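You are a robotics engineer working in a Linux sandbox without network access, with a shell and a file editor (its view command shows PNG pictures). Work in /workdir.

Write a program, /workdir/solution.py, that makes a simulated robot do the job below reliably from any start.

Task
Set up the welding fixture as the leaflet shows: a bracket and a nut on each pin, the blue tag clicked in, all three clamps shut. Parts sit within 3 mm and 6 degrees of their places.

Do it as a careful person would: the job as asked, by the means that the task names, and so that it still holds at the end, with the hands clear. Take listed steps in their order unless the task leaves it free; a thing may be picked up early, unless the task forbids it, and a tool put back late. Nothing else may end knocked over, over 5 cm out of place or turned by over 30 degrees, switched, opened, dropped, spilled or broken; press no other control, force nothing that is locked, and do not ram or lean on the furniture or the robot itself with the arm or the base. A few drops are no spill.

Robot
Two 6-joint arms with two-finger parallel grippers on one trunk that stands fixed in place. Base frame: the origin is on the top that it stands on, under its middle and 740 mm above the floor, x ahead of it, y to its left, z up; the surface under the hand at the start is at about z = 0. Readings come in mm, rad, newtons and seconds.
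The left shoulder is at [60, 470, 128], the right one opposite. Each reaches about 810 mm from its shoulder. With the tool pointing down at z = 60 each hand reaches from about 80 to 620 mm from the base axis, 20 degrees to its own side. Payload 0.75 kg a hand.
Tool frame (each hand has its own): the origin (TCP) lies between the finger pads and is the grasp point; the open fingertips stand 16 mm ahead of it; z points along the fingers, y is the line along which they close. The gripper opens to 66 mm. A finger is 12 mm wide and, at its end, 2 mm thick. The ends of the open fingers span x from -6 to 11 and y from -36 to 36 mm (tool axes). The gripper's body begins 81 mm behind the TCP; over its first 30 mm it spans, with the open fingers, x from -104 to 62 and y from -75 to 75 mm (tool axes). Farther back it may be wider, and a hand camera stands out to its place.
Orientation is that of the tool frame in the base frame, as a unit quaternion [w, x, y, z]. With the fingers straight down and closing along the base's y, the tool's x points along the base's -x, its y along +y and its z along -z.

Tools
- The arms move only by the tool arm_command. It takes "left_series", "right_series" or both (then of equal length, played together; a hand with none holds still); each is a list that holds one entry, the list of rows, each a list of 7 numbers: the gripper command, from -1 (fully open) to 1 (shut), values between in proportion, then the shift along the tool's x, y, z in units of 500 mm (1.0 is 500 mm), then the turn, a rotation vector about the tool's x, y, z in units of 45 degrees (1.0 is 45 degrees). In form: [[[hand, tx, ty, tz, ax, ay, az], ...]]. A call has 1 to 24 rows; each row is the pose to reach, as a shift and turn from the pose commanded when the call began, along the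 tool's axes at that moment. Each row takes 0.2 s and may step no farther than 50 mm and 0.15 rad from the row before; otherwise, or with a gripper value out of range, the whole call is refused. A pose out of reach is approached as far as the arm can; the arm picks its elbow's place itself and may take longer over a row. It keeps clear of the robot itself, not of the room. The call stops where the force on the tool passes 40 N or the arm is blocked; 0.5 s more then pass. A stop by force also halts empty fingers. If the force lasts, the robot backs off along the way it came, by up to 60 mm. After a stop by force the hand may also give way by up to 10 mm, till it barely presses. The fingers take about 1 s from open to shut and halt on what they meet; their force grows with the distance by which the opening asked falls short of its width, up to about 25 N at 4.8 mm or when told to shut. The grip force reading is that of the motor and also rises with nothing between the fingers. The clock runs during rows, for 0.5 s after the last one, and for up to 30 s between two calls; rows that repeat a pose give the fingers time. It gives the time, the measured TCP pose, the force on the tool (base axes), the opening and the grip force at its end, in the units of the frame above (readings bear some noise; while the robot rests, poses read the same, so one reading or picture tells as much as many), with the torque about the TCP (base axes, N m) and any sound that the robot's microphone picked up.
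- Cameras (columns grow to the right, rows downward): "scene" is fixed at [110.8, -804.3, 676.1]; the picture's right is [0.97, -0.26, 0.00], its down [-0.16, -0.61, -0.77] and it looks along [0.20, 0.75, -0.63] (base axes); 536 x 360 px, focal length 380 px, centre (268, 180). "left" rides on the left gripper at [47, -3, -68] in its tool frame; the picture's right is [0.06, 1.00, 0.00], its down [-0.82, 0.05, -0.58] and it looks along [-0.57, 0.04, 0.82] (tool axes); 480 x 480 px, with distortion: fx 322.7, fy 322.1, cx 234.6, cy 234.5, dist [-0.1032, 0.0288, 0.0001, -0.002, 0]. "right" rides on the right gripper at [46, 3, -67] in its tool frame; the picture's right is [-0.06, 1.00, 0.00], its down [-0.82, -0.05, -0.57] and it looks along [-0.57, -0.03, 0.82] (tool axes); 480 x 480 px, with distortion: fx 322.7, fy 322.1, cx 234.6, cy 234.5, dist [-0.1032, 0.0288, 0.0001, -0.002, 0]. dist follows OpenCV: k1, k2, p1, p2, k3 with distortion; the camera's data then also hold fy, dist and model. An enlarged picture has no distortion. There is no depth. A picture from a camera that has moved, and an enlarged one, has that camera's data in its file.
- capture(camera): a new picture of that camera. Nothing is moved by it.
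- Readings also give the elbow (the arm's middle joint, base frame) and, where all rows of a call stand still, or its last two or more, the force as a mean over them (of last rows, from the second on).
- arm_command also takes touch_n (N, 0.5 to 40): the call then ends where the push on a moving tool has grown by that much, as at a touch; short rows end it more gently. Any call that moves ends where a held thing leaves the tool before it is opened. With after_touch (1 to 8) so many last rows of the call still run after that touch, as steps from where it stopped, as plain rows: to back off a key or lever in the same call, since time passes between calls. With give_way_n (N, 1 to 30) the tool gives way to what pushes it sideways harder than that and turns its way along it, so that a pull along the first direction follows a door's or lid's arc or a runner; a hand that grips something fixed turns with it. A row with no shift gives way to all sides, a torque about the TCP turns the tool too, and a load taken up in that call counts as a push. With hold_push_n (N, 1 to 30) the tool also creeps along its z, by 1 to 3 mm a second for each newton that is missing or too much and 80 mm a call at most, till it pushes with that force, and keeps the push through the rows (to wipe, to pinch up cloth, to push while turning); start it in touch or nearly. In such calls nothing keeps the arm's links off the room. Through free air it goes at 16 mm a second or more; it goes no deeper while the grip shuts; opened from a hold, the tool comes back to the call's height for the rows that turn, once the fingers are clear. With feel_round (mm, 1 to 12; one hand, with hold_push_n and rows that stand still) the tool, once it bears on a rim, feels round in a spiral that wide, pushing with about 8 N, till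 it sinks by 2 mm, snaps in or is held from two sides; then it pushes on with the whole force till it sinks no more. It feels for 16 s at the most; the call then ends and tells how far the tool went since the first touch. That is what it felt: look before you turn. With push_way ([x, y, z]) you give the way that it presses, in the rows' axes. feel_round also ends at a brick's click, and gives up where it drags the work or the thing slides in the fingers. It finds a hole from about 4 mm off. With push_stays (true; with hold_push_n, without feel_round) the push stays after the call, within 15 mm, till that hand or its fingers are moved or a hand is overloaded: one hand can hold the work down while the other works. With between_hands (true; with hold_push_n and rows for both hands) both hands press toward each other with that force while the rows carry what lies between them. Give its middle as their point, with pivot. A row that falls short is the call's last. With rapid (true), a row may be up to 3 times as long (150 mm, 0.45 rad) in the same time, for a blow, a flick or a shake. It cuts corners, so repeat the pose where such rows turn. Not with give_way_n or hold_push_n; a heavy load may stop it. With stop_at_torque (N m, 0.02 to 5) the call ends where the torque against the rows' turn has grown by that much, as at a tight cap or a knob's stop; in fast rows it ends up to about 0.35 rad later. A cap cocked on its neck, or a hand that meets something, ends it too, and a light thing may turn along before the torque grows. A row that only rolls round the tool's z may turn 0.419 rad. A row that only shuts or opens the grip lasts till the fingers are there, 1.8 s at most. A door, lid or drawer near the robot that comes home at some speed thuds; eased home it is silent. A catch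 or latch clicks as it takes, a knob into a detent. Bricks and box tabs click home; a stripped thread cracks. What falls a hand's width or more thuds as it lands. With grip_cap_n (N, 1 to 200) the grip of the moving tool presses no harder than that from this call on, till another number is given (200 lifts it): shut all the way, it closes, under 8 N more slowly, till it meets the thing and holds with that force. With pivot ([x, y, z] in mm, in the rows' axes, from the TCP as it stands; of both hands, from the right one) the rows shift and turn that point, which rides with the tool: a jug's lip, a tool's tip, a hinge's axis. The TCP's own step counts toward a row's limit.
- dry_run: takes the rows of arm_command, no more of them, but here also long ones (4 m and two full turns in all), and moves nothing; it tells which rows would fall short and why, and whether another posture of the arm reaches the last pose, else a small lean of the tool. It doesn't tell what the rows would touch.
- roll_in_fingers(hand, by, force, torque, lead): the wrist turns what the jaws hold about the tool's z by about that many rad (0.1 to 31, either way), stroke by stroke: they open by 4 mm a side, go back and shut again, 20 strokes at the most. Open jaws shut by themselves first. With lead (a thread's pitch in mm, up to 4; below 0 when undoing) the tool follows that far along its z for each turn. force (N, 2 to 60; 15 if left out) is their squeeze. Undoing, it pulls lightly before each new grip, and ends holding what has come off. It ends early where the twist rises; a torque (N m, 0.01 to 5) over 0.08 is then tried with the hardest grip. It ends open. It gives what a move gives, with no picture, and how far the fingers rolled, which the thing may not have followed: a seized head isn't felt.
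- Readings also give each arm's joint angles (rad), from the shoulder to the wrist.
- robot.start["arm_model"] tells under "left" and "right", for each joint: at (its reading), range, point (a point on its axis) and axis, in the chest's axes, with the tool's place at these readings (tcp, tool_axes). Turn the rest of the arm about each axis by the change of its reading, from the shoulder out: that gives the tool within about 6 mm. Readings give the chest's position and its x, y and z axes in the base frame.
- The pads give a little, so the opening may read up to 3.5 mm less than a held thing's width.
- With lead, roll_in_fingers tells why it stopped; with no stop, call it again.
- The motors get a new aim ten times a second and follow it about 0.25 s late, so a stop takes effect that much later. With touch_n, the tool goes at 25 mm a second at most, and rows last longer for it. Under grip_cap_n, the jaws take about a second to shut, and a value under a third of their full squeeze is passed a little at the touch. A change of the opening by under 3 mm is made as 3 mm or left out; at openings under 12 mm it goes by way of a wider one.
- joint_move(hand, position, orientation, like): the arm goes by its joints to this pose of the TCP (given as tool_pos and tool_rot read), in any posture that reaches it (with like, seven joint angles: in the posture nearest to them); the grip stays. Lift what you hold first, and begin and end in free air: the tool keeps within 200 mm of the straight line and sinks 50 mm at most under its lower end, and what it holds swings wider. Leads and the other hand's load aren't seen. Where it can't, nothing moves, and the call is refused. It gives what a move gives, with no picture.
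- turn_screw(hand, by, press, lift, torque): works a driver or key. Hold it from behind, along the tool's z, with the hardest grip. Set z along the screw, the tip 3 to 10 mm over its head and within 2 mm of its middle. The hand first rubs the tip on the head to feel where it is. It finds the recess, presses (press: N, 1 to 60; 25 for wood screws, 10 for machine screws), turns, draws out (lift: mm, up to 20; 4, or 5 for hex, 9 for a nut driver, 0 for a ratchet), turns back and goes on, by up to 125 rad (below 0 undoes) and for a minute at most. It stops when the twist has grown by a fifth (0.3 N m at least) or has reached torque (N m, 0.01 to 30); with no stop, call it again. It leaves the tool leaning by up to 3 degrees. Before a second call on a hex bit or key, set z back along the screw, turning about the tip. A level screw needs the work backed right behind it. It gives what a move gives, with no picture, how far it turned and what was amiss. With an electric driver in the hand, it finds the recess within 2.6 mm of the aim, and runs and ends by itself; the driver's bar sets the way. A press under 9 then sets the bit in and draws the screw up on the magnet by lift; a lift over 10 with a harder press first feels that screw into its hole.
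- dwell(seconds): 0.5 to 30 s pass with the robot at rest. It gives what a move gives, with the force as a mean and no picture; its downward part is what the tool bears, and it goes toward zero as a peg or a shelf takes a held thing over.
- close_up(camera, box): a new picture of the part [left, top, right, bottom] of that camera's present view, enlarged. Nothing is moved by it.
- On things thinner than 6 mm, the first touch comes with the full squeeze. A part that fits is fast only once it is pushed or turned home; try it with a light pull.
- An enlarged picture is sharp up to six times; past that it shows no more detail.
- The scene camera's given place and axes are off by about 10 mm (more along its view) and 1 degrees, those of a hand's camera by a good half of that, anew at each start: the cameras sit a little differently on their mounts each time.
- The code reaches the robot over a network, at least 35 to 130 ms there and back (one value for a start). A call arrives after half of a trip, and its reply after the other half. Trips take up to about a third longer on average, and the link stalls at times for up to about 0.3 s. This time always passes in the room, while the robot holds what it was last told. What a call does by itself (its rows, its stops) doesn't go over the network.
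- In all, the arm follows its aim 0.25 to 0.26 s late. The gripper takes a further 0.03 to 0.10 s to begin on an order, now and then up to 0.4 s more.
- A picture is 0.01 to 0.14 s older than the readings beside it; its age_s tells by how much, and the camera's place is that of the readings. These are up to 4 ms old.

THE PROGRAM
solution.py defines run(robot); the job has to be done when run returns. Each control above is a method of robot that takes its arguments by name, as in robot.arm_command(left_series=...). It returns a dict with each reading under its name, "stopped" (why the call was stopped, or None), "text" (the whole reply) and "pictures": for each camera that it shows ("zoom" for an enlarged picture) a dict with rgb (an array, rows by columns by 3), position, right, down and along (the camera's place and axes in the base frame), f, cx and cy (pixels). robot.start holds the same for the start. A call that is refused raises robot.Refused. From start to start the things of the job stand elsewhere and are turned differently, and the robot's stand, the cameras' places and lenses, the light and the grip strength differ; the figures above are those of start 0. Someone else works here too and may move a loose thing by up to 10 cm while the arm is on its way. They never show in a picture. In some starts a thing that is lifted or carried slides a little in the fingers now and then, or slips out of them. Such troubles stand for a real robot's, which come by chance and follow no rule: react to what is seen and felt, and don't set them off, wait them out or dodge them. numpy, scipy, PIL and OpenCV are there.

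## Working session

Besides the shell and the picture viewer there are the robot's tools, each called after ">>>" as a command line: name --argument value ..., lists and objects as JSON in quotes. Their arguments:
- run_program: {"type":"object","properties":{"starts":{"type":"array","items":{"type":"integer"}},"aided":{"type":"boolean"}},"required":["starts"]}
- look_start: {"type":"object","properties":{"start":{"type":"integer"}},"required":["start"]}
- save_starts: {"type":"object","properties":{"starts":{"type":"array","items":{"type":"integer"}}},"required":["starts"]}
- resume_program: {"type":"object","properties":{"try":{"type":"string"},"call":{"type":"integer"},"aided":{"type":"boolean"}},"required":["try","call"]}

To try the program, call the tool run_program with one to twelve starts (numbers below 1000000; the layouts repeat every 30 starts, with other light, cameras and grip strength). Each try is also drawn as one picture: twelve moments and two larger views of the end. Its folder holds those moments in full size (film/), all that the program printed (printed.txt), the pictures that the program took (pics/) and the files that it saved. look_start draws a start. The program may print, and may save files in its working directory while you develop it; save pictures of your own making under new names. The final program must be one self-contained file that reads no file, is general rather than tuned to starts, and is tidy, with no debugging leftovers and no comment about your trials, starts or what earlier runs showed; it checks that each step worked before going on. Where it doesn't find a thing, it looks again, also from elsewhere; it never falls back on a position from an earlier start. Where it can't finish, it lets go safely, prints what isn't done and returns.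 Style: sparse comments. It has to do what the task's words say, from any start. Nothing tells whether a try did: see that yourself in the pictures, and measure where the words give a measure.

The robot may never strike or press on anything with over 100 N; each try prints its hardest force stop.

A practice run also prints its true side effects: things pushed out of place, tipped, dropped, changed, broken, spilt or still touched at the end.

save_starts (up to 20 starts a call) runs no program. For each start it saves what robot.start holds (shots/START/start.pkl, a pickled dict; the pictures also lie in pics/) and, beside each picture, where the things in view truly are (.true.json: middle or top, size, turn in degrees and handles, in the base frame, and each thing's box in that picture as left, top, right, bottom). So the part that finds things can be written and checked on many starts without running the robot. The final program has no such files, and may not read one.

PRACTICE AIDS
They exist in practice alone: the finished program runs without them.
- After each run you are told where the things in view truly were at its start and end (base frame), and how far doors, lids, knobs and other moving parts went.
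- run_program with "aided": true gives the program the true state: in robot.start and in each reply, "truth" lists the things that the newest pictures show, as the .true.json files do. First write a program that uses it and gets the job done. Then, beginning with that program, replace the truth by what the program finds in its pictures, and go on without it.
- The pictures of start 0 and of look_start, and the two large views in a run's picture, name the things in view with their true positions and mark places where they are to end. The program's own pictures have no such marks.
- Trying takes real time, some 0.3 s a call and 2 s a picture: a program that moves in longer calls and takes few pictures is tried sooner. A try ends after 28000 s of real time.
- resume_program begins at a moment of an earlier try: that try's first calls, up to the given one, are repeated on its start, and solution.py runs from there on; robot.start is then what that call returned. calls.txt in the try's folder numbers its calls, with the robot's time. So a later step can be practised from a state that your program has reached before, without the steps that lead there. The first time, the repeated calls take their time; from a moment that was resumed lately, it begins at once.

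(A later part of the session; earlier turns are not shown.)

>>> run_program --starts '[20,23,27,9,15,10,1,3,4,5,7,2]'

```text
start 20: the program ran to its end; ended at 1131 s after 837 calls; force stops 0; side effects: none; picture: runs/046_start20/film.png
truly, at the start (base frame, mm): copper electrode middle [85.0, -286.0, 15.0], turned -123.0 degrees; black locating pin middle [251.0, -251.0, 31.0], turned -88.0 degrees; white rest block middle [284.0, -360.0, 21.0], turned 151.0 degrees; bracket blank middle [110.0, 184.0, 17.0], turned 81.0 degrees; weld nut middle [250.0, -215.0, 24.0], turned -88.0 degrees; copper electrode middle [74.0, -105.0, 15.0], turned 61.0 degrees; black locating pin middle [311.0, -248.0, 31.0], turned -88.0 degrees; white rest block middle [514.0, -276.0, 21.0], turned 7.0 degrees; bracket blank middle [329.0, 344.0, 17.0], turned 93.0 degrees; weld nut middle [310.0, -212.0, 24.0], turned -88.0 degrees; copper electrode middle [474.0, -493.0, 15.0], turned -151.0 degrees; black locating pin middle [371.0, -246.0, 31.0], turned -88.0 degrees; white rest block middle [524.0, -389.0, 21.0], turned -164.0 degrees; bracket blank middle [586.0, 353.0, 17.0], turned 104.0 degrees; weld nut middle [370.0, -210.0, 24.0], turned -88.0 degrees; blue data tag middle [466.0, -204.0, 13.0], turned -36.0 degrees
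truly, at the end (base frame, mm): black locating pin middle [295.0, -99.0, 35.0], turned -73.0 degrees; white rest block middle [370.0, 0.0, 29.0], turned 90.0 degrees; bracket blank middle [310.0, -98.0, 55.0], turned -180.0 degrees; weld nut middle [296.0, -98.0, 45.0], turned -90.0 degrees; black locating pin middle [295.0, 1.0, 35.0], turned -75.0 degrees; white rest block middle [370.0, 100.0, 29.0], turned 90.0 degrees; bracket blank middle [310.0, 0.0, 55.0], turned 179.0 degrees; weld nut middle [296.0, 1.0, 45.0], turned -90.0 degrees; white rest block middle [370.0, -100.0, 29.0], turned -91.0 degrees; bracket blank middle [309.0, 98.0, 55.0], turned -179.0 degrees; weld nut middle [295.0, 99.0, 45.0], turned -149.0 degrees; blue data tag middle [233.0, -50.0, 21.0], turned 9.0 degrees; left red clamp middle [414.0, 100.0, 93.0], turned to -0.0 degrees (shut 0.0, open 90.0); middle red clamp middle [414.0, 0.0, 93.0], turned to 0.0 degrees (shut 0.0, open 90.0); right red clamp middle [414.0, -100.0, 93.0], turned to 0.0 degrees (shut 0.0, open 90.0); leaflet middle [618.0, -24.0, 133.0], turned -89.0 degrees
truly, parts that move: right red clamp turns from 0 (shut) to 90 (open) degrees: 90 at the start, 0 to 90 on the way, 0 at the end; middle red clamp turns from 0 (shut) to 90 (open) degrees: 90 at the start, -0 to 90 on the way, 0 at the end; left red clamp turns from 0 (shut) to 90 (open) degrees: 90 at the start, -0 to 90 on the way, -0 at the end
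837 The fixture is set up.

start 23: the program ran to its end; ended at 1296 s after 1075 calls; force stops 0; side effects: none; picture: runs/046_start23/film.png
truly, at the start (base frame, mm): copper electrode middle [172.0, -385.0, 15.0], turned -90.0 degrees; white rest block middle [42.0, -326.0, 21.0], turned -139.0 degrees; bracket blank middle [194.0, 298.0, 17.0], turned 115.0 degrees; copper electrode middle [370.0, -88.0, 15.0], turned 102.0 degrees; black locating pin middle [299.0, -259.0, 31.0], turned -80.0 degrees; white rest block middle [230.0, -526.0, 21.0], turned 85.0 degrees; bracket blank middle [0.0, 186.0, 17.0], turned -139.0 degrees; copper electrode middle [-23.0, -111.0, 15.0], turned 37.0 degrees; white rest block middle [276.0, -338.0, 21.0], turned 10.0 degrees; bracket blank middle [439.0, 355.0, 17.0], turned 44.0 degrees; blue data tag middle [377.0, -359.0, 13.0], turned 71.0 degrees; pin and nut holder middle [296.0, -241.0, 13.0], turned -80.0 degrees; right red clamp middle [354.0, -100.0, 79.0], turned to 90.0 degrees (shut 0.0, open 90.0); left red clamp middle [354.0, 100.0, 79.0], turned to 90.0 degrees (shut 0.0, open 90.0); leaflet middle [525.0, -86.0, 133.0], turned -87.0 degrees
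truly, at the end (base frame, mm): black locating pin middle [195.0, -100.0, 35.0], turned -59.0 degrees; white rest block middle [270.0, 101.0, 29.0], turned 90.0 degrees; bracket blank middle [209.0, 0.0, 55.0], turned 179.0 degrees; weld nut middle [195.0, -99.0, 45.0], turned -90.0 degrees; black locating pin middle [195.0, 0.0, 35.0], turned -45.0 degrees; white rest block middle [270.0, -99.0, 29.0], turned -90.0 degrees; bracket blank middle [209.0, -99.0, 55.0], turned 180.0 degrees; weld nut middle [196.0, 1.0, 45.0], turned -91.0 degrees; black locating pin middle [195.0, 101.0, 35.0], turned -46.0 degrees; white rest block middle [270.0, -1.0, 29.0], turned -90.0 degrees; bracket blank middle [210.0, 100.0, 55.0], turned 180.0 degrees; weld nut middle [195.0, 101.0, 45.0], turned -150.0 degrees; blue data tag middle [133.0, -50.0, 21.0], turned 131.0 degrees; middle red clamp middle [314.0, 0.0, 93.0], turned to -0.0 degrees (shut 0.0, open 90.0); left red clamp middle [314.0, 100.0, 93.0], turned to 0.1 degrees (shut 0.0, open 90.0); right red clamp middle [314.0, -100.0, 93.0], turned to 0.0 degrees (shut 0.0, open 90.0)
truly, parts that move: right red clamp turns from 0 (shut) to 90 (open) degrees: 90 at the start, 0 to 90 on the way, 0 at the end; left red clamp turns from 0 (shut) to 90 (open) degrees: 90 at the start, 0.1 to 90 on the way, 0.1 at the end; middle red clamp turns from 0 (shut) to 90 (open) degrees: 90 at the start, -0 to 90 on the way, -0 at the end
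249 trouble: a pose is out of reach
776 trouble: the block is not where it was
1075 The fixture is set up.

start 27: the program ran to its end; ended at 1217 s after 792 calls; force stops 0; side effects: none; picture: runs/046_start27/film.png
truly, at the start (base frame, mm): copper electrode middle [497.0, -169.0, 15.0], turned -23.0 degrees; black locating pin middle [210.0, -275.0, 31.0], turned -106.0 degrees; white rest block middle [450.0, -333.0, 21.0], turned -4.0 degrees; bracket blank middle [107.0, 247.0, 17.0], turned 123.0 degrees; copper electrode middle [126.0, -161.0, 15.0], turned 119.0 degrees; white rest block middle [219.0, -522.0, 21.0], turned -106.0 degrees; bracket blank middle [332.0, 325.0, 17.0], turned -65.0 degrees; copper electrode middle [59.0, -260.0, 15.0], turned -59.0 degrees; white rest block middle [403.0, -467.0, 21.0], turned 47.0 degrees; bracket blank middle [510.0, 292.0, 17.0], turned 166.0 degrees; blue data tag middle [504.0, 84.0, 13.0], turned -132.0 degrees; pin and nut holder middle [273.0, -274.0, 13.0], turned -106.0 degrees; right red clamp middle [454.0, -100.0, 79.0], turned to 90.0 degrees (shut 0.0, open 90.0); middle red clamp middle [454.0, 0.0, 79.0], turned to 90.0 degrees (shut 0.0, open 90.0); left red clamp middle [454.0, 100.0, 79.0], turned to 90.0 degrees (shut 0.0, open 90.0); leaflet middle [643.0, 11.0, 133.0], turned -91.0 degrees
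truly, at the end (base frame, mm): black locating pin middle [296.0, 101.0, 35.0], turned -90.0 degrees; white rest block middle [370.0, 101.0, 29.0], turned -90.0 degrees; bracket blank middle [309.0, -99.0, 55.0], turned 179.0 degrees; weld nut middle [296.0, 102.0, 45.0], turned -90.0 degrees; black locating pin middle [294.0, 1.0, 35.0], turned -91.0 degrees; white rest block middle [371.0, -100.0, 29.0], turned -90.0 degrees; bracket blank middle [310.0, 100.0, 55.0], turned 179.0 degrees; weld nut middle [294.0, 1.0, 45.0], turned -89.0 degrees; black locating pin middle [295.0, -100.0, 35.0], turned -76.0 degrees; white rest block middle [370.0, 1.0, 29.0], turned -90.0 degrees; bracket blank middle [308.0, 1.0, 55.0], turned 180.0 degrees; weld nut middle [294.0, -99.0, 45.0], turned -90.0 degrees; blue data tag middle [233.0, -50.0, 21.0], turned 156.0 degrees; middle red clamp middle [414.0, 0.0, 93.0], turned to 0.0 degrees (shut 0.0, open 90.0); left red clamp middle [414.0, 100.0, 93.0], turned to -0.0 degrees (shut 0.0, open 90.0); right red clamp middle [414.0, -100.0, 93.0], turned to -0.0 degrees (shut 0.0, open 90.0)
truly, parts that move: right red clamp turns from 0 (shut) to 90 (open) degrees: 90 at the start, -0 to 90 on the way, -0 at the end; middle red clamp turns from 0 (shut) to 90 (open) degrees: 90 at the start, -0 to 90 on the way, 0 at the end; left red clamp turns from 0 (shut) to 90 (open) degrees: 90 at the start, -0 to 90 on the way, -0 at the end
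792 The fixture is set up.

start 9: the program ran to its end; ended at 1224 s after 684 calls; force stops 6, the hardest at 40 N; side effects: none; picture: runs/046_start9/film.png
truly, at the start (base frame, mm): copper electrode middle [126.0, 28.0, 15.0], turned 87.0 degrees; black locating pin middle [287.0, -145.0, 31.0], turned -91.0 degrees; white rest block middle [71.0, -122.0, 21.0], turned 52.0 degrees; bracket blank middle [57.0, 264.0, 17.0], turned -111.0 degrees; weld nut middle [287.0, -109.0, 24.0], turned -91.0 degrees; copper electrode middle [403.0, -214.0, 15.0], turned -153.0 degrees; black locating pin middle [347.0, -146.0, 31.0], turned -91.0 degrees; white rest block middle [490.0, -264.0, 21.0], turned -16.0 degrees; bracket blank middle [316.0, 402.0, 17.0], turned -73.0 degrees; weld nut middle [347.0, -110.0, 24.0], turned -91.0 degrees; copper electrode middle [237.0, -352.0, 15.0], turned -84.0 degrees; black locating pin middle [407.0, -147.0, 31.0], turned -91.0 degrees; white rest block middle [313.0, -279.0, 21.0], turned 76.0 degrees; bracket blank middle [554.0, 337.0, 17.0], turned -15.0 degrees; weld nut middle [407.0, -111.0, 24.0], turned -91.0 degrees; pin and nut holder middle [347.0, -128.0, 13.0], turned -91.0 degrees
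truly, at the end (base frame, mm): black locating pin middle [294.0, 200.0, 35.0], turned -30.0 degrees; white rest block middle [370.0, 199.0, 29.0], turned -90.0 degrees; bracket blank middle [311.0, -1.0, 55.0], turned 180.0 degrees; weld nut middle [294.0, 199.0, 45.0], turned -150.0 degrees; black locating pin middle [296.0, 101.0, 35.0], turned -74.0 degrees; white rest block middle [370.0, 100.0, 29.0], turned -90.0 degrees; bracket blank middle [308.0, 200.0, 55.0], turned 179.0 degrees; weld nut middle [296.0, 100.0, 45.0], turned -30.0 degrees; black locating pin middle [296.0, 0.0, 35.0], turned -75.0 degrees; white rest block middle [370.0, 0.0, 29.0], turned -90.0 degrees; bracket blank middle [309.0, 101.0, 55.0], turned 180.0 degrees; weld nut middle [296.0, 0.0, 45.0], turned -90.0 degrees; blue data tag middle [233.0, 50.0, 21.0], turned 40.0 degrees; middle red clamp middle [414.0, 100.0, 93.0], turned to -0.0 degrees (shut 0.0, open 90.0); left red clamp middle [414.0, 200.0, 93.0], turned to -0.0 degrees (shut 0.0, open 90.0); right red clamp middle [414.0, 0.0, 93.0], turned to 0.2 degrees (shut 0.0, open 90.0)
truly, parts that move: left red clamp turns from 0 (shut) to 90 (open) degrees: 90 at the start, -0 to 90 on the way, -0 at the end; middle red clamp turns from 0 (shut) to 90 (open) degrees: 90 at the start, -0 to 90 on the way, -0 at the end; right red clamp turns from 0 (shut) to 90 (open) degrees: 90 at the start, 0.2 to 90 on the way, 0.2 at the end
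684 The fixture is set up.

start 15: the program ran to its end; ended at 1274 s after 920 calls; force stops 0; side effects: none; picture: runs/046_start15/film.png
truly, at the start (base frame, mm): copper electrode middle [137.0, -191.0, 15.0], turned 147.0 degrees; black locating pin middle [243.0, -247.0, 31.0], turned -83.0 degrees; white rest block middle [223.0, -422.0, 21.0], turned -1.0 degrees; bracket blank middle [90.0, 280.0, 17.0], turned -139.0 degrees; weld nut middle [239.0, -211.0, 24.0], turned -83.0 degrees; copper electrode middle [435.0, -251.0, 15.0], turned 12.0 degrees; black locating pin middle [302.0, -240.0, 31.0], turned -83.0 degrees; white rest block middle [585.0, -334.0, 21.0], turned -2.0 degrees; bracket blank middle [327.0, 290.0, 17.0], turned -88.0 degrees; weld nut middle [298.0, -204.0, 24.0], turned -83.0 degrees; copper electrode middle [165.0, -359.0, 15.0], turned 32.0 degrees; black locating pin middle [362.0, -232.0, 31.0], turned -83.0 degrees; white rest block middle [376.0, -360.0, 21.0], turned -69.0 degrees; bracket blank middle [480.0, 365.0, 17.0], turned -173.0 degrees; weld nut middle [358.0, -197.0, 24.0], turned -83.0 degrees; blue data tag middle [493.0, -66.0, 13.0], turned -129.0 degrees
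truly, at the end (base frame, mm): black locating pin middle [296.0, -100.0, 35.0], turned -76.0 degrees; white rest block middle [370.0, -100.0, 29.0], turned -90.0 degrees; bracket blank middle [310.0, -100.0, 55.0], turned 179.0 degrees; weld nut middle [297.0, -100.0, 45.0], turned -90.0 degrees; black locating pin middle [295.0, 1.0, 35.0], turned -62.0 degrees; white rest block middle [370.0, 101.0, 29.0], turned 90.0 degrees; bracket blank middle [309.0, 1.0, 55.0], turned 179.0 degrees; weld nut middle [296.0, 2.0, 45.0], turned -89.0 degrees; black locating pin middle [295.0, 101.0, 35.0], turned -45.0 degrees; white rest block middle [370.0, 0.0, 29.0], turned -90.0 degrees; bracket blank middle [309.0, 101.0, 55.0], turned 179.0 degrees; weld nut middle [295.0, 100.0, 45.0], turned -30.0 degrees; blue data tag middle [233.0, -50.0, 21.0], turned -119.0 degrees; middle red clamp middle [414.0, 0.0, 93.0], turned to -0.0 degrees (shut 0.0, open 90.0); left red clamp middle [414.0, 100.0, 93.0], turned to -0.0 degrees (shut 0.0, open 90.0); right red clamp middle [414.0, -100.0, 93.0], turned to -0.0 degrees (shut 0.0, open 90.0)
truly, parts that move: left red clamp turns from 0 (shut) to 90 (open) degrees: 90 at the start, -0 to 90 on the way, -0 at the end; middle red clamp turns from 0 (shut) to 90 (open) degrees: 90 at the start, -0 to 90 on the way, -0 at the end; right red clamp turns from 0 (shut) to 90 (open) degrees: 90 at the start, -0 to 90 on the way, -0 at the end
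920 The fixture is set up.

start 10: the program ran to its end; ended at 1171 s after 695 calls; force stops 0; side effects: none; picture: runs/046_start10/film.png
truly, at the start (base frame, mm): copper electrode middle [87.0, -75.0, 15.0], turned -171.0 degrees; black locating pin middle [249.0, -243.0, 31.0], turned -103.0 degrees; white rest block middle [95.0, -250.0, 21.0], turned 11.0 degrees; bracket blank middle [167.0, 311.0, 17.0], turned -107.0 degrees; weld nut middle [256.0, -208.0, 24.0], turned -103.0 degrees; copper electrode middle [524.0, -201.0, 15.0], turned 155.0 degrees; black locating pin middle [307.0, -256.0, 31.0], turned -103.0 degrees; white rest block middle [359.0, -511.0, 21.0], turned 49.0 degrees; bracket blank middle [289.0, 296.0, 17.0], turned -98.0 degrees; weld nut middle [315.0, -221.0, 24.0], turned -103.0 degrees; copper electrode middle [372.0, -377.0, 15.0], turned -92.0 degrees; black locating pin middle [366.0, -269.0, 31.0], turned -103.0 degrees; white rest block middle [555.0, -304.0, 21.0], turned 108.0 degrees; bracket blank middle [491.0, 349.0, 17.0], turned 135.0 degrees; weld nut middle [374.0, -234.0, 24.0], turned -103.0 degrees; blue data tag middle [497.0, 45.0, 13.0], turned 21.0 degrees
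truly, at the end (base frame, mm): black locating pin middle [296.0, 101.0, 35.0], turned -90.0 degrees; white rest block middle [370.0, 101.0, 29.0], turned -90.0 degrees; bracket blank middle [310.0, 0.0, 55.0], turned 179.0 degrees; weld nut middle [297.0, 100.0, 45.0], turned -90.0 degrees; black locating pin middle [295.0, 1.0, 35.0], turned -90.0 degrees; white rest block middle [370.0, -100.0, 29.0], turned -90.0 degrees; bracket blank middle [309.0, -100.0, 55.0], turned 179.0 degrees; weld nut middle [295.0, 1.0, 45.0], turned -90.0 degrees; black locating pin middle [295.0, -100.0, 35.0], turned -63.0 degrees; white rest block middle [370.0, 0.0, 29.0], turned -90.0 degrees; bracket blank middle [311.0, 101.0, 55.0], turned 179.0 degrees; weld nut middle [296.0, -99.0, 45.0], turned -90.0 degrees; blue data tag middle [233.0, -50.0, 21.0], turned 23.0 degrees; middle red clamp middle [414.0, 0.0, 93.0], turned to -0.0 degrees (shut 0.0, open 90.0); left red clamp middle [414.0, 100.0, 93.0], turned to -0.0 degrees (shut 0.0, open 90.0); right red clamp middle [414.0, -100.0, 93.0], turned to -0.0 degrees (shut 0.0, open 90.0)
truly, parts that move: left red clamp turns from 0 (shut) to 90 (open) degrees: 90 at the start, -0 to 90 on the way, -0 at the end; right red clamp turns from 0 (shut) to 90 (open) degrees: 90 at the start, -0 to 90 on the way, -0 at the end; middle red clamp turns from 0 (shut) to 90 (open) degrees: 90 at the start, -0 to 90 on the way, -0 at the end
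695 The fixture is set up.

start 1: the program ran to its end; ended at 1204 s after 772 calls; force stops 0; side effects: none; picture: runs/046_start1/film.png
truly, at the start (base frame, mm): copper electrode middle [376.0, -459.0, 15.0], turned 162.0 degrees; black locating pin middle [324.0, -368.0, 31.0], turned -106.0 degrees; white rest block middle [507.0, -566.0, 21.0], turned 132.0 degrees; bracket blank middle [242.0, 133.0, 17.0], turned -8.0 degrees; weld nut middle [334.0, -333.0, 24.0], turned -106.0 degrees; copper electrode middle [121.0, -268.0, 15.0], turned -176.0 degrees; black locating pin middle [382.0, -385.0, 31.0], turned -106.0 degrees; white rest block middle [118.0, -331.0, 21.0], turned 146.0 degrees; bracket blank middle [224.0, 264.0, 17.0], turned 152.0 degrees; weld nut middle [392.0, -350.0, 24.0], turned -106.0 degrees; copper electrode middle [219.0, -482.0, 15.0], turned 7.0 degrees; black locating pin middle [439.0, -401.0, 31.0], turned -106.0 degrees; white rest block middle [523.0, -446.0, 21.0], turned 86.0 degrees; bracket blank middle [433.0, 204.0, 17.0], turned 70.0 degrees; weld nut middle [449.0, -367.0, 24.0], turned -106.0 degrees; blue data tag middle [524.0, -309.0, 13.0], turned -138.0 degrees
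truly, at the end (base frame, mm): black locating pin middle [295.0, 0.0, 35.0], turned -75.0 degrees; white rest block middle [370.0, -200.0, 29.0], turned -90.0 degrees; bracket blank middle [310.0, -200.0, 55.0], turned 179.0 degrees; weld nut middle [295.0, 1.0, 45.0], turned -90.0 degrees; copper electrode middle [295.0, 0.0, 23.0], turned 168.0 degrees; black locating pin middle [295.0, -99.0, 35.0], turned -62.0 degrees; white rest block middle [370.0, 0.0, 29.0], turned -90.0 degrees; bracket blank middle [310.0, 0.0, 55.0], turned -180.0 degrees; weld nut middle [295.0, -98.0, 45.0], turned -90.0 degrees; black locating pin middle [296.0, -199.0, 35.0], turned -75.0 degrees; white rest block middle [370.0, -100.0, 29.0], turned -90.0 degrees; bracket blank middle [309.0, -99.0, 55.0], turned 179.0 degrees; weld nut middle [296.0, -199.0, 45.0], turned -89.0 degrees; blue data tag middle [233.0, -150.0, 21.0], turned -92.0 degrees; middle red clamp middle [414.0, -100.0, 93.0], turned to 0.0 degrees (shut 0.0, open 90.0); left red clamp middle [414.0, 0.0, 93.0], turned to 0.0 degrees (shut 0.0, open 90.0)
truly, parts that move: middle red clamp turns from 0 (shut) to 90 (open) degrees: 90 at the start, -0 to 90 on the way, 0 at the end; right red clamp turns from 0 (shut) to 90 (open) degrees: 90 at the start, -0 to 90 on the way, 0 at the end; left red clamp turns from 0 (shut) to 90 (open) degrees: 90 at the start, -0 to 90 on the way, 0 at the end
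495 trouble: the bracket is not where it was
772 The fixture is set up.

start 3: the program ran to its end; ended at 1110 s after 674 calls; force stops 1, the hardest at 40 N; side effects: none; picture: runs/046_start3/film.png
truly, at the start (base frame, mm): copper electrode middle [293.0, -446.0, 15.0], turned -43.0 degrees; black locating pin middle [236.0, -151.0, 31.0], turned -95.0 degrees; white rest block middle [255.0, -299.0, 21.0], turned -41.0 degrees; bracket blank middle [131.0, 185.0, 17.0], turned -86.0 degrees; weld nut middle [239.0, -115.0, 24.0], turned -95.0 degrees; copper electrode middle [77.0, -199.0, 15.0], turned -126.0 degrees; black locating pin middle [296.0, -156.0, 31.0], turned -95.0 degrees; white rest block middle [512.0, -191.0, 21.0], turned 151.0 degrees; bracket blank middle [280.0, 382.0, 17.0], turned -78.0 degrees; weld nut middle [299.0, -120.0, 24.0], turned -95.0 degrees; copper electrode middle [146.0, -167.0, 15.0], turned -171.0 degrees; black locating pin middle [356.0, -161.0, 31.0], turned -95.0 degrees; white rest block middle [189.0, -289.0, 21.0], turned 89.0 degrees; bracket blank middle [410.0, 427.0, 17.0], turned 69.0 degrees; weld nut middle [359.0, -125.0, 24.0], turned -95.0 degrees; blue data tag middle [169.0, 17.0, 13.0], turned 168.0 degrees
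truly, at the end (base frame, mm): black locating pin middle [295.0, 199.0, 35.0], turned -90.0 degrees; white rest block middle [370.0, 0.0, 29.0], turned -90.0 degrees; bracket blank middle [310.0, 0.0, 55.0], turned 179.0 degrees; weld nut middle [295.0, 199.0, 45.0], turned -150.0 degrees; black locating pin middle [295.0, 101.0, 35.0], turned -90.0 degrees; white rest block middle [370.0, 200.0, 29.0], turned -90.0 degrees; bracket blank middle [309.0, 101.0, 55.0], turned 179.0 degrees; weld nut middle [296.0, 102.0, 45.0], turned 149.0 degrees; black locating pin middle [295.0, 1.0, 35.0], turned -74.0 degrees; white rest block middle [370.0, 101.0, 29.0], turned -90.0 degrees; bracket blank middle [310.0, 200.0, 55.0], turned 180.0 degrees; weld nut middle [295.0, 2.0, 45.0], turned -90.0 degrees; blue data tag middle [233.0, 50.0, 21.0], turned 169.0 degrees; middle red clamp middle [414.0, 100.0, 93.0], turned to -0.0 degrees (shut 0.0, open 90.0); left red clamp middle [414.0, 200.0, 93.0], turned to -0.0 degrees (shut 0.0, open 90.0); right red clamp middle [414.0, 0.0, 93.0], turned to 0.1 degrees (shut 0.0, open 90.0)
truly, parts that move: left red clamp turns from 0 (shut) to 90 (open) degrees: 90 at the start, -0 to 90 on the way, -0 at the end; right red clamp turns from 0 (shut) to 90 (open) degrees: 90 at the start, 0.1 to 90 on the way, 0.1 at the end; middle red clamp turns from 0 (shut) to 90 (open) degrees: 90 at the start, -0 to 90 on the way, -0 at the end
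674 The fixture is set up.

start 4: the program ran to its end; ended at 1187 s after 727 calls; force stops 0; side effects: none; picture: runs/046_start4/film.png
truly, at the start (base frame, mm): copper electrode middle [426.0, -249.0, 15.0], turned 136.0 degrees; black locating pin middle [243.0, -284.0, 31.0], turned -79.0 degrees; white rest block middle [118.0, -176.0, 21.0], turned -34.0 degrees; bracket blank middle [205.0, 322.0, 17.0], turned 107.0 degrees; weld nut middle [236.0, -249.0, 24.0], turned -79.0 degrees; copper electrode middle [440.0, -382.0, 15.0], turned -118.0 degrees; black locating pin middle [302.0, -272.0, 31.0], turned -79.0 degrees; white rest block middle [495.0, -267.0, 21.0], turned 81.0 degrees; bracket blank middle [362.0, 307.0, 17.0], turned -80.0 degrees; weld nut middle [295.0, -237.0, 24.0], turned -79.0 degrees; copper electrode middle [297.0, -387.0, 15.0], turned -120.0 degrees; black locating pin middle [361.0, -261.0, 31.0], turned -79.0 degrees; white rest block middle [184.0, -360.0, 21.0], turned -155.0 degrees; bracket blank middle [506.0, 347.0, 17.0], turned -136.0 degrees; weld nut middle [354.0, -225.0, 24.0], turned -79.0 degrees; blue data tag middle [315.0, -494.0, 13.0], turned -30.0 degrees
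truly, at the end (base frame, mm): black locating pin middle [294.0, -100.0, 35.0], turned -60.0 degrees; white rest block middle [370.0, 100.0, 29.0], turned 90.0 degrees; bracket blank middle [309.0, 0.0, 55.0], turned 180.0 degrees; weld nut middle [294.0, -100.0, 45.0], turned -90.0 degrees; black locating pin middle [295.0, 0.0, 35.0], turned -59.0 degrees; white rest block middle [370.0, 0.0, 29.0], turned -90.0 degrees; bracket blank middle [309.0, -100.0, 55.0], turned 180.0 degrees; weld nut middle [295.0, 1.0, 45.0], turned -90.0 degrees; black locating pin middle [295.0, 100.0, 35.0], turned -45.0 degrees; white rest block middle [370.0, -100.0, 29.0], turned 90.0 degrees; bracket blank middle [309.0, 99.0, 55.0], turned -179.0 degrees; weld nut middle [294.0, 101.0, 45.0], turned -149.0 degrees; blue data tag middle [233.0, -50.0, 21.0], turned 30.0 degrees; middle red clamp middle [414.0, 0.0, 93.0], turned to -0.0 degrees (shut 0.0, open 90.0); left red clamp middle [414.0, 100.0, 93.0], turned to -0.0 degrees (shut 0.0, open 90.0); right red clamp middle [414.0, -100.0, 93.0], turned to -0.0 degrees (shut 0.0, open 90.0)
truly, parts that move: middle red clamp turns from 0 (shut) to 90 (open) degrees: 90 at the start, -0 to 90 on the way, -0 at the end; right red clamp turns from 0 (shut) to 90 (open) degrees: 90 at the start, -0 to 90 on the way, -0 at the end; left red clamp turns from 0 (shut) to 90 (open) degrees: 90 at the start, -0 to 90 on the way, -0 at the end
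197 trouble: stopped in row 7 (right hand): the held thing left the tool; the commanded pose is now the measured one
727 The fixture is set up.

start 5: the program ran to its end; ended at 1263 s after 795 calls; force stops 0; side effects: none; picture: runs/046_start5/film.png
truly, at the start (base frame, mm): copper electrode middle [386.0, -501.0, 15.0], turned 102.0 degrees; black locating pin middle [288.0, -268.0, 31.0], turned -102.0 degrees; white rest block middle [271.0, -512.0, 21.0], turned 20.0 degrees; bracket blank middle [102.0, 247.0, 17.0], turned -72.0 degrees; weld nut middle [295.0, -232.0, 24.0], turned -102.0 degrees; copper electrode middle [144.0, -44.0, 15.0], turned -9.0 degrees; black locating pin middle [346.0, -280.0, 31.0], turned -102.0 degrees; white rest block middle [105.0, -332.0, 21.0], turned 81.0 degrees; bracket blank middle [273.0, 303.0, 17.0], turned 64.0 degrees; weld nut middle [354.0, -245.0, 24.0], turned -102.0 degrees; copper electrode middle [196.0, -200.0, 15.0], turned 66.0 degrees; black locating pin middle [405.0, -292.0, 31.0], turned -102.0 degrees; white rest block middle [173.0, -283.0, 21.0], turned -111.0 degrees; bracket blank middle [525.0, 294.0, 17.0], turned -3.0 degrees; weld nut middle [413.0, -257.0, 24.0], turned -102.0 degrees; pin and nut holder middle [350.0, -262.0, 13.0], turned -102.0 degrees
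truly, at the end (base frame, mm): black locating pin middle [295.0, 99.0, 35.0], turned -72.0 degrees; white rest block middle [371.0, -100.0, 29.0], turned -90.0 degrees; bracket blank middle [310.0, -99.0, 55.0], turned -180.0 degrees; weld nut middle [295.0, 99.0, 45.0], turned -90.0 degrees; black locating pin middle [296.0, 1.0, 35.0], turned -75.0 degrees; white rest block middle [369.0, 0.0, 29.0], turned -90.0 degrees; bracket blank middle [309.0, 100.0, 55.0], turned 180.0 degrees; weld nut middle [295.0, 1.0, 45.0], turned -90.0 degrees; black locating pin middle [296.0, -100.0, 35.0], turned -75.0 degrees; white rest block middle [370.0, 100.0, 29.0], turned 90.0 degrees; bracket blank middle [311.0, 1.0, 55.0], turned 179.0 degrees; weld nut middle [296.0, -99.0, 45.0], turned -89.0 degrees; blue data tag middle [233.0, -50.0, 21.0], turned 154.0 degrees; middle red clamp middle [414.0, 0.0, 93.0], turned to -0.0 degrees (shut 0.0, open 90.0); left red clamp middle [414.0, 100.0, 93.0], turned to -0.0 degrees (shut 0.0, open 90.0); right red clamp middle [414.0, -100.0, 93.0], turned to -0.0 degrees (shut 0.0, open 90.0)
truly, parts that move: right red clamp turns from 0 (shut) to 90 (open) degrees: 90 at the start, -0 to 90 on the way, -0 at the end; left red clamp turns from 0 (shut) to 90 (open) degrees: 90 at the start, -0 to 90 on the way, -0 at the end; middle red clamp turns from 0 (shut) to 90 (open) degrees: 90 at the start, -0 to 90 on the way, -0 at the end
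163 trouble: the electrode is not where it was
230 trouble: stopped in row 12 (left hand): the held thing left the tool; the commanded pose is now the measured one
795 The fixture is set up.

start 7: the program ran to its end; ended at 1250 s after 861 calls; force stops 0; side effects: none; picture: runs/046_start7/film.png
truly, at the start (base frame, mm): copper electrode middle [401.0, -255.0, 15.0], turned -88.0 degrees; black locating pin middle [245.0, -148.0, 31.0], turned -90.0 degrees; white rest block middle [171.0, -195.0, 21.0], turned -62.0 degrees; bracket blank middle [325.0, 385.0, 17.0], turned -117.0 degrees; weld nut middle [245.0, -112.0, 24.0], turned -90.0 degrees; copper electrode middle [168.0, -32.0, 15.0], turned -150.0 degrees; black locating pin middle [305.0, -148.0, 31.0], turned -90.0 degrees; white rest block middle [207.0, -321.0, 21.0], turned -71.0 degrees; bracket blank middle [136.0, 214.0, 17.0], turned -83.0 degrees; weld nut middle [305.0, -112.0, 24.0], turned -90.0 degrees; copper electrode middle [556.0, -162.0, 15.0], turned 3.0 degrees; black locating pin middle [365.0, -148.0, 31.0], turned -90.0 degrees; white rest block middle [452.0, -174.0, 21.0], turned -81.0 degrees; bracket blank middle [475.0, 419.0, 17.0], turned -84.0 degrees; weld nut middle [365.0, -112.0, 24.0], turned -90.0 degrees; blue data tag middle [401.0, -362.0, 13.0], turned 37.0 degrees
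truly, at the end (base frame, mm): black locating pin middle [295.0, 1.0, 35.0], turned -75.0 degrees; white rest block middle [370.0, 101.0, 29.0], turned 90.0 degrees; bracket blank middle [309.0, 101.0, 55.0], turned 180.0 degrees; weld nut middle [296.0, 1.0, 45.0], turned -90.0 degrees; black locating pin middle [295.0, 101.0, 35.0], turned -75.0 degrees; white rest block middle [370.0, 0.0, 29.0], turned 90.0 degrees; bracket blank middle [310.0, 1.0, 55.0], turned 180.0 degrees; weld nut middle [295.0, 100.0, 45.0], turned -150.0 degrees; black locating pin middle [296.0, 200.0, 35.0], turned 165.0 degrees; white rest block middle [370.0, 200.0, 29.0], turned -90.0 degrees; bracket blank middle [310.0, 200.0, 55.0], turned 180.0 degrees; weld nut middle [296.0, 199.0, 45.0], turned -30.0 degrees; blue data tag middle [233.0, 50.0, 21.0], turned 82.0 degrees; middle red clamp middle [414.0, 100.0, 93.0], turned to 0.0 degrees (shut 0.0, open 90.0); left red clamp middle [414.0, 200.0, 93.0], turned to -0.0 degrees (shut 0.0, open 90.0); right red clamp middle [414.0, 0.0, 93.0], turned to -0.0 degrees (shut 0.0, open 90.0)
truly, parts that move: right red clamp turns from 0 (shut) to 90 (open) degrees: 90 at the start, -0 to 90 on the way, -0 at the end; middle red clamp turns from 0 (shut) to 90 (open) degrees: 90 at the start, 0 to 90 on the way, 0 at the end; left red clamp turns from 0 (shut) to 90 (open) degrees: 90 at the start, -0 to 90 on the way, -0 at the end
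676 trouble: the bracket does not go in
861 The fixture is set up.

start 2: the program ran to its end; ended at 1213 s after 754 calls; force stops 0; side effects: none; picture: runs/046_start2/film.png
truly, at the start (base frame, mm): copper electrode middle [153.0, -367.0, 15.0], turned -147.0 degrees; black locating pin middle [249.0, -272.0, 31.0], turned -114.0 degrees; white rest block middle [542.0, -411.0, 21.0], turned 10.0 degrees; bracket blank middle [174.0, 325.0, 17.0], turned -101.0 degrees; weld nut middle [263.0, -239.0, 24.0], turned -114.0 degrees; copper electrode middle [266.0, -391.0, 15.0], turned 103.0 degrees; black locating pin middle [304.0, -296.0, 31.0], turned -114.0 degrees; white rest block middle [295.0, -495.0, 21.0], turned 36.0 degrees; bracket blank middle [276.0, 279.0, 17.0], turned -94.0 degrees; weld nut middle [318.0, -263.0, 24.0], turned -114.0 degrees; copper electrode middle [437.0, -257.0, 15.0], turned 67.0 degrees; black locating pin middle [359.0, -320.0, 31.0], turned -114.0 degrees; white rest block middle [153.0, -229.0, 21.0], turned -30.0 degrees; bracket blank middle [522.0, 298.0, 17.0], turned 160.0 degrees; weld nut middle [373.0, -287.0, 24.0], turned -114.0 degrees; blue data tag middle [342.0, -404.0, 13.0], turned -59.0 degrees
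truly, at the end (base frame, mm): black locating pin middle [295.0, 100.0, 35.0], turned -93.0 degrees; white rest block middle [370.0, -1.0, 29.0], turned -90.0 degrees; bracket blank middle [310.0, 0.0, 55.0], turned 179.0 degrees; weld nut middle [295.0, 100.0, 45.0], turned -90.0 degrees; black locating pin middle [295.0, 1.0, 35.0], turned -91.0 degrees; white rest block middle [370.0, -100.0, 29.0], turned -90.0 degrees; bracket blank middle [309.0, -100.0, 55.0], turned 179.0 degrees; weld nut middle [295.0, 0.0, 45.0], turned -90.0 degrees; black locating pin middle [295.0, -99.0, 35.0], turned -75.0 degrees; white rest block middle [370.0, 100.0, 29.0], turned 90.0 degrees; bracket blank middle [309.0, 100.0, 55.0], turned 180.0 degrees; weld nut middle [295.0, -98.0, 45.0], turned -90.0 degrees; blue data tag middle [233.0, -50.0, 21.0], turned -14.0 degrees; middle red clamp middle [414.0, 0.0, 93.0], turned to 0.0 degrees (shut 0.0, open 90.0); left red clamp middle [414.0, 100.0, 93.0], turned to -0.0 degrees (shut 0.0, open 90.0); right red clamp middle [414.0, -100.0, 93.0], turned to 0.0 degrees (shut 0.0, open 90.0)
truly, parts that move: right red clamp turns from 0 (shut) to 90 (open) degrees: 90 at the start, -0 to 90 on the way, 0 at the end; middle red clamp turns from 0 (shut) to 90 (open) degrees: 90 at the start, -0 to 90 on the way, 0 at the end; left red clamp turns from 0 (shut) to 90 (open) degrees: 90 at the start, -0 to 90 on the way, -0 at the end
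532 trouble: the bracket is not where it was
754 The fixture is set up.
```

```bash
cd /workdir/runs; sh(){ awk -v a=$2 -v b=$3 '$1>=a && $1<=b' $1/trace.txt | grep -v -E "ckpt" | cut -c1-120; }; echo 7; sh 046_start7 590 700 | grep -v land | head -75; echo 23; sh 046_start23 235 262
```

```text
7
590 #96 load bracket l [0.2 -0.2 -0.3 0.1 0.1 -0.3] 182 0.84 1.00 x1.0
590 #97 under pin l [-0.0 -0.0 0.0 0.0 0.0 0.0] 0 0.00 1.00 x1.0
590   over [-1.0 1.1 29.5]
591   press 5 [0.0 0.0] [-0.7 0.0 -4.9] [1.1 -2.1 1.9]
592   press 12 [0.4 -0.0] [0.1 -0.0 -12.4] [-0.1 -1.1 1.4]
593   down [-0.0 0.1 0.2] [0.9 -1.0 8.4]
598 #98 take bracket l [-0.3 0.6 0.5 -0.0 0.0 0.3] 152 0.84 1.00 x1.6
598   proud 1.1144969153832083
598 move bracket left True 0.02 0
601 #99 take bracket l [0.3 -1.0 0.1 -0.0 0.0 -0.6] 227 0.87 0.98 x1.3
604 #100 take bracket l [0.2 0.0 -0.3 -0.0 -0.0 0.9] 228 0.85 0.97 x1.2
606   grip bracket [0.6 -0.4 -0.0 0.1 0.2 -0.0] 56.1
610 #101 load bracket l [0.0 0.0 0.8 -0.0 -0.8 -0.1] 215 0.83 0.97 x1.0
610 #102 under pin l [0.0 0.0 0.0 0.0 0.0 0.0] 0 0.00 1.00 x1.0
616 #103 load bracket l [-0.1 -0.1 -0.2 0.1 -0.0 -0.0] 215 0.80 0.97 x1.0
616 #104 under pin l [0.0 0.0 0.0 0.0 0.0 0.0] 0 0.00 1.00 x1.0
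616   over [-0.4 -0.3 27.4]
617   press 5 [0.0 0.0] [-0.5 0.4 -5.0] [4.8 -9.0 0.6]
618   press 12 [0.2 -0.2] [0.3 -0.9 -7.9] [3.1 -6.3 1.0]
619   down [0.6 -1.5 6.8] [1.7 -3.2 1.6]
620   down [0.6 -1.1 2.4] [1.3 -2.9 1.5]
623 #105 load bracket l [-0.0 -0.0 -0.1 0.0 0.0 0.1] 215 0.84 0.97 x1.0
623 #106 under pin l [0.0 0.0 0.0 0.0 0.0 0.0] 0 0.00 1.00 x1.0
623   over [0.6 0.1 41.0]
625   press 5 [0.0 0.0] [1.5 -0.9 0.6] [2.0 -3.1 1.5]
628   press 5 [-1.2 0.8] [0.4 0.6 0.9] [1.9 -2.9 1.7]
631   press 5 [-1.7 0.2] [-0.1 0.7 -0.4] [1.9 -3.3 1.9]
634   press 5 [-1.9 -0.6] [0.1 -0.6 0.0] [1.8 -2.8 1.6]
637 #107 load bracket l [0.1 -0.1 -0.3 0.0 0.0 -0.0] 215 0.84 0.97 x1.0
637 #108 under pin l [0.0 0.0 0.0 0.0 0.0 0.0] 0 0.00 1.00 x1.0
637   over [1.8 1.4 39.6]
639   press 5 [0.0 0.0] [2.5 0.1 -0.9] [1.5 -3.4 1.6]
642   press 5 [-2.6 -0.2] [-1.3 -0.8 -0.3] [1.9 -3.3 1.9]
645   press 5 [-1.5 0.6] [-0.5 0.2 0.1] [0.6 -2.1 1.2]
648   press 5 [-0.7 0.6] [1.5 0.5 -0.1] [1.6 -3.2 1.6]
651 #109 load bracket l [0.1 -0.1 -0.2 -0.1 0.0 -0.0] 216 0.85 0.97 x1.0
651 #110 under pin l [0.0 0.0 0.0 0.0 0.0 0.0] 0 0.00 1.00 x1.0
651   over [2.1 -0.1 40.5]
653   press 5 [0.0 0.0] [0.7 0.8 -1.9] [2.2 -4.3 1.4]
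656   press 5 [-0.9 -0.4] [1.2 -0.4 0.2] [1.4 -3.1 1.7]
659   press 5 [-2.3 0.1] [-1.1 0.4 -0.8] [0.3 -0.3 1.0]
662   press 5 [-1.8 -0.8] [-1.3 -1.7 -0.4] [1.6 -3.7 1.3]
665 #111 load bracket l [0.1 -0.1 -0.1 -0.1 -0.0 -0.1] 216 0.83 0.97 x1.0
665 #112 under pin l [0.0 0.0 0.0 0.0 0.0 0.0] 0 0.00 1.00 x1.0
665   over [1.9 -0.6 39.3]
667   press 5 [0.0 0.0] [1.5 0.1 1.2] [1.3 -3.4 1.6]
670   press 5 [-1.4 -0.5] [1.0 -1.4 1.3] [1.8 -2.7 1.5]
673   press 5 [-2.4 0.4] [-0.8 -0.5 0.3] [1.5 -2.1 1.4]
676   press 5 [-1.9 1.7] [-1.0 1.4 0.2] [1.5 -3.0 1.7]
676 trouble: the bracket does not go in
681 #113 load bracket l [-0.2 0.5 1.5 0.0 0.1 -0.1] 216 0.85 0.98 x1.0
684 #114 load bracket l [-0.1 0.2 0.1 0.2 0.0 -0.0] 216 0.82 0.98 x1.0
684 #115 under pin l [0.0 0.0 0.0 0.0 0.0 0.0] 0 0.00 1.00 x1.0
691 #116 load bracket l [0.1 -0.1 -0.0 -0.1 0.0 -0.0] 216 0.80 0.97 x1.0
691 #117 under pin l [0.0 0.0 0.0 0.0 0.0 0.0] 0 0.00 1.00 x1.0
691   over [-0.6 -0.6 27.4]
692   press 5 [0.0 0.0] [-1.1 -0.1 -5.0] [4.7 -9.4 0.3]
693   press 12 [0.7 0.1] [-0.1 -0.8 -9.3] [3.1 -6.6 0.2]
694   down [0.5 -0.8 4.7] [2.5 -5.2 0.7]
695   down [1.0 -1.3 1.9] [2.0 -3.7 1.6]
700 #118 take bracket l [-1.4 0.6 0.2 0.0 0.0 -0.3] 209 0.83 1.00 x1.5
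700   proud 1.0424647845746768
700 move nut left True 1.39 24
23
242 move electrode right True 0.94 17
245 #20 take electrode r [1.9 0.5 0.9 -0.0 0.0 -0.0] 153 1.00 0.99 x3.9
248 #21 take electrode r [-0.2 0.2 0.0 0.0 -0.0 -0.0] 172 0.98 0.93 x3.4
249 trouble: a pose is out of reach
```

```bash
cd /workdir/runs; grep -E "shut|swing|lever" 046_start9/trace.txt | cut -c1-130 | head -50; cat ../dev/st.py | head -30
```

```text
596 shut right [0.2 0.3 -0.9] 0.37808528401848074 0.333438592719072
602   swing 8 0.0 [8.9 8.9 -8.4] 19.3 [] None
603   swing 17 2.0 [11.4 13.2 -12.1] 19.3 [] None
604   swing 27 5.0 [25.0 27.3 -10.3] 19.6 [] stopped in row 4 (right hand): the force on the to
605   swing 15 5.1 [18.3 21.6 -8.7] 19.3 [] None
606   swing 24 8.9 [17.8 19.8 -12.1] 19.3 [] None
607   swing 34 11.1 [-11.4 -12.0 -6.7] 19.3 [] stopped in row 3 (right hand): the force on the to
608   swing 21 14.1 [8.4 10.0 -10.8] 19.3 [] None
609   swing 31 15.2 [24.8 26.8 -6.7] 19.3 [] None
610   swing 40 20.4 [-14.0 -13.7 -2.5] 19.3 [] stopped in row 2 (right hand): the force on the to
611   swing 30 20.1 [22.9 25.7 -2.9] 19.3 [] None
612   swing 40 23.6 [23.8 27.2 -5.7] 19.3 [] stopped in row 4 (right hand): the force on the to
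613   swing 33 30.4 [7.0 9.1 -10.5] 19.3 [] None
614   swing 43 38.1 [8.8 11.2 -10.4] 19.3 [] None
615   swing 53 44.1 [24.2 27.8 -4.5] 19.3 [] None
616   swing 63 54.4 [26.2 31.7 -3.4] 19.3 [] stopped in row 4 (right hand): the force on the to
617   swing 64 57.1 [11.7 15.7 -9.5] 19.3 [] None
618   swing 74 67.9 [17.3 23.4 -6.8] 19.3 [] None
619   swing 77 70.9 [-8.2 -11.0 -6.8] 19.3 [] stopped in row 3 (right hand): the force on the to
627   lever 90.0 0.8679245283018868
627 #130 lever  r [0.0 0.0 0.0 0.0 -24.8 0.0] 0 0.00 None x1.0
627 shut left [0.2 -0.1 -1.0] 0.17195425501692305 0.04767629192169374
634   swing 9 4.6 [-7.3 5.4 -8.3] 18.2 [] None
635   swing 19 13.1 [-1.1 -0.3 -8.3] 18.2 [] None
636   swing 28 23.8 [5.1 -5.0 -7.9] 18.5 [] None
637   swing 38 34.6 [6.8 -5.5 -6.5] 18.5 [] None
638   swing 48 45.7 [4.0 -2.6 -7.1] 18.5 [] None
639   swing 58 56.3 [2.3 -2.0 -7.4] 18.5 [] None
640   swing 67 64.5 [5.5 -4.2 -6.1] 18.5 [] None
641   swing 71 67.8 [8.1 -7.8 -5.0] 18.5 [] None
642   swing 74 73.9 [-0.1 -1.2 -9.9] 18.5 [] None
643   swing 78 77.5 [-0.0 -1.2 -8.3] 18.5 [] None
644   swing 81 80.4 [2.2 -3.5 -5.7] 18.2 [] None
645   swing 85 82.4 [4.1 -4.3 -10.1] 18.2 ['heard: click'] None
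653   lever 94.0 0.6226415094339622
653 #131 lever  l [0.0 0.0 0.0 0.0 -9.7 0.0] 0 0.00 None x1.0
653 shut left [0.0 0.0 -1.0] 0.0323808360515955 0.03773429455689381
659   swing 10 3.0 [6.5 -3.5 -13.7] 17.6 [] None
660   swing 20 16.4 [7.8 -3.1 -9.7] 17.9 [] None
661   swing 30 27.0 [16.8 -9.2 -4.1] 17.9 [] None
662   swing 39 37.8 [17.2 -9.5 -1.6] 17.9 [] None
663   swing 49 47.1 [16.8 -9.2 -0.7] 17.9 [] None
664   swing 59 57.2 [15.8 -8.6 0.5] 17.6 [] None
665   swing 69 66.1 [15.0 -7.8 1.3] 17.9 [] None
666   swing 72 69.0 [15.2 -8.1 1.8] 17.9 [] None
667   swing 75 73.6 [14.1 -8.0 2.4] 17.9 [] None
668   swing 79 76.6 [13.0 -7.5 2.7] 17.9 [] None
669   swing 82 82.0 [11.2 -6.6 3.2] 17.9 [] None
670   swing 86 84.4 [13.0 -7.8 2.6] 17.9 ['heard: click'] None
678   lever 90.0 0.9339622641509434
import sys,glob,re,collections,numpy as np
S=collections.defaultdict(lambda: collections.defaultdict(list))
for f in sorted(sum([glob.glob(f'/workdir/runs/{r}*/trace.txt') for r in sys.argv[1:]],[])):
    cur=None
    def end():
        if cur and cur['n']:
            s=S[cur['k']];s['taps'].append(cur['n']);s['down'].append(cur['d']);s['after'].append(cur['a']);s['under'].append(cur['u'])
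    for l in open(f):
        m=re.match(r'\d+ move (\w+) \w+ (\w+)',l)
        if m or ' shut ' in l:
            end();cur=dict(k=m[1],n=0,d=None,a=None,u=None) if m and m[2]=='True' else None;continue
        if not cur: continue
        if re.search(r'  press 5 \[',l): cur['n']+=1
        m=re.search(r'down \[\S+ \S+ (\S+)\]',l)
        if m: cur['d']=float(m[1])
        m=re.search(r'under .*\[(\S+) (\S+) .*\] (\d+) (\S+)',l)
        if m: cur['u']=f'{m[3]}/{m[4][1:]}' if m[4][0]=='0' else f'{m[3]}/1'
        m=re.search(r'take .*\[(\S+) (\S+) (\S+) .*\] (\d+) (\S+)',l)
        if m and cur['d'] is not None and not cur['a']: cur['a']=f'{m[3]}/{m[5]}'
    end()
for k,s in S.items():
    print(k)
    for n in ('taps','down','after','under'): print('  ',n,*s[n])
```

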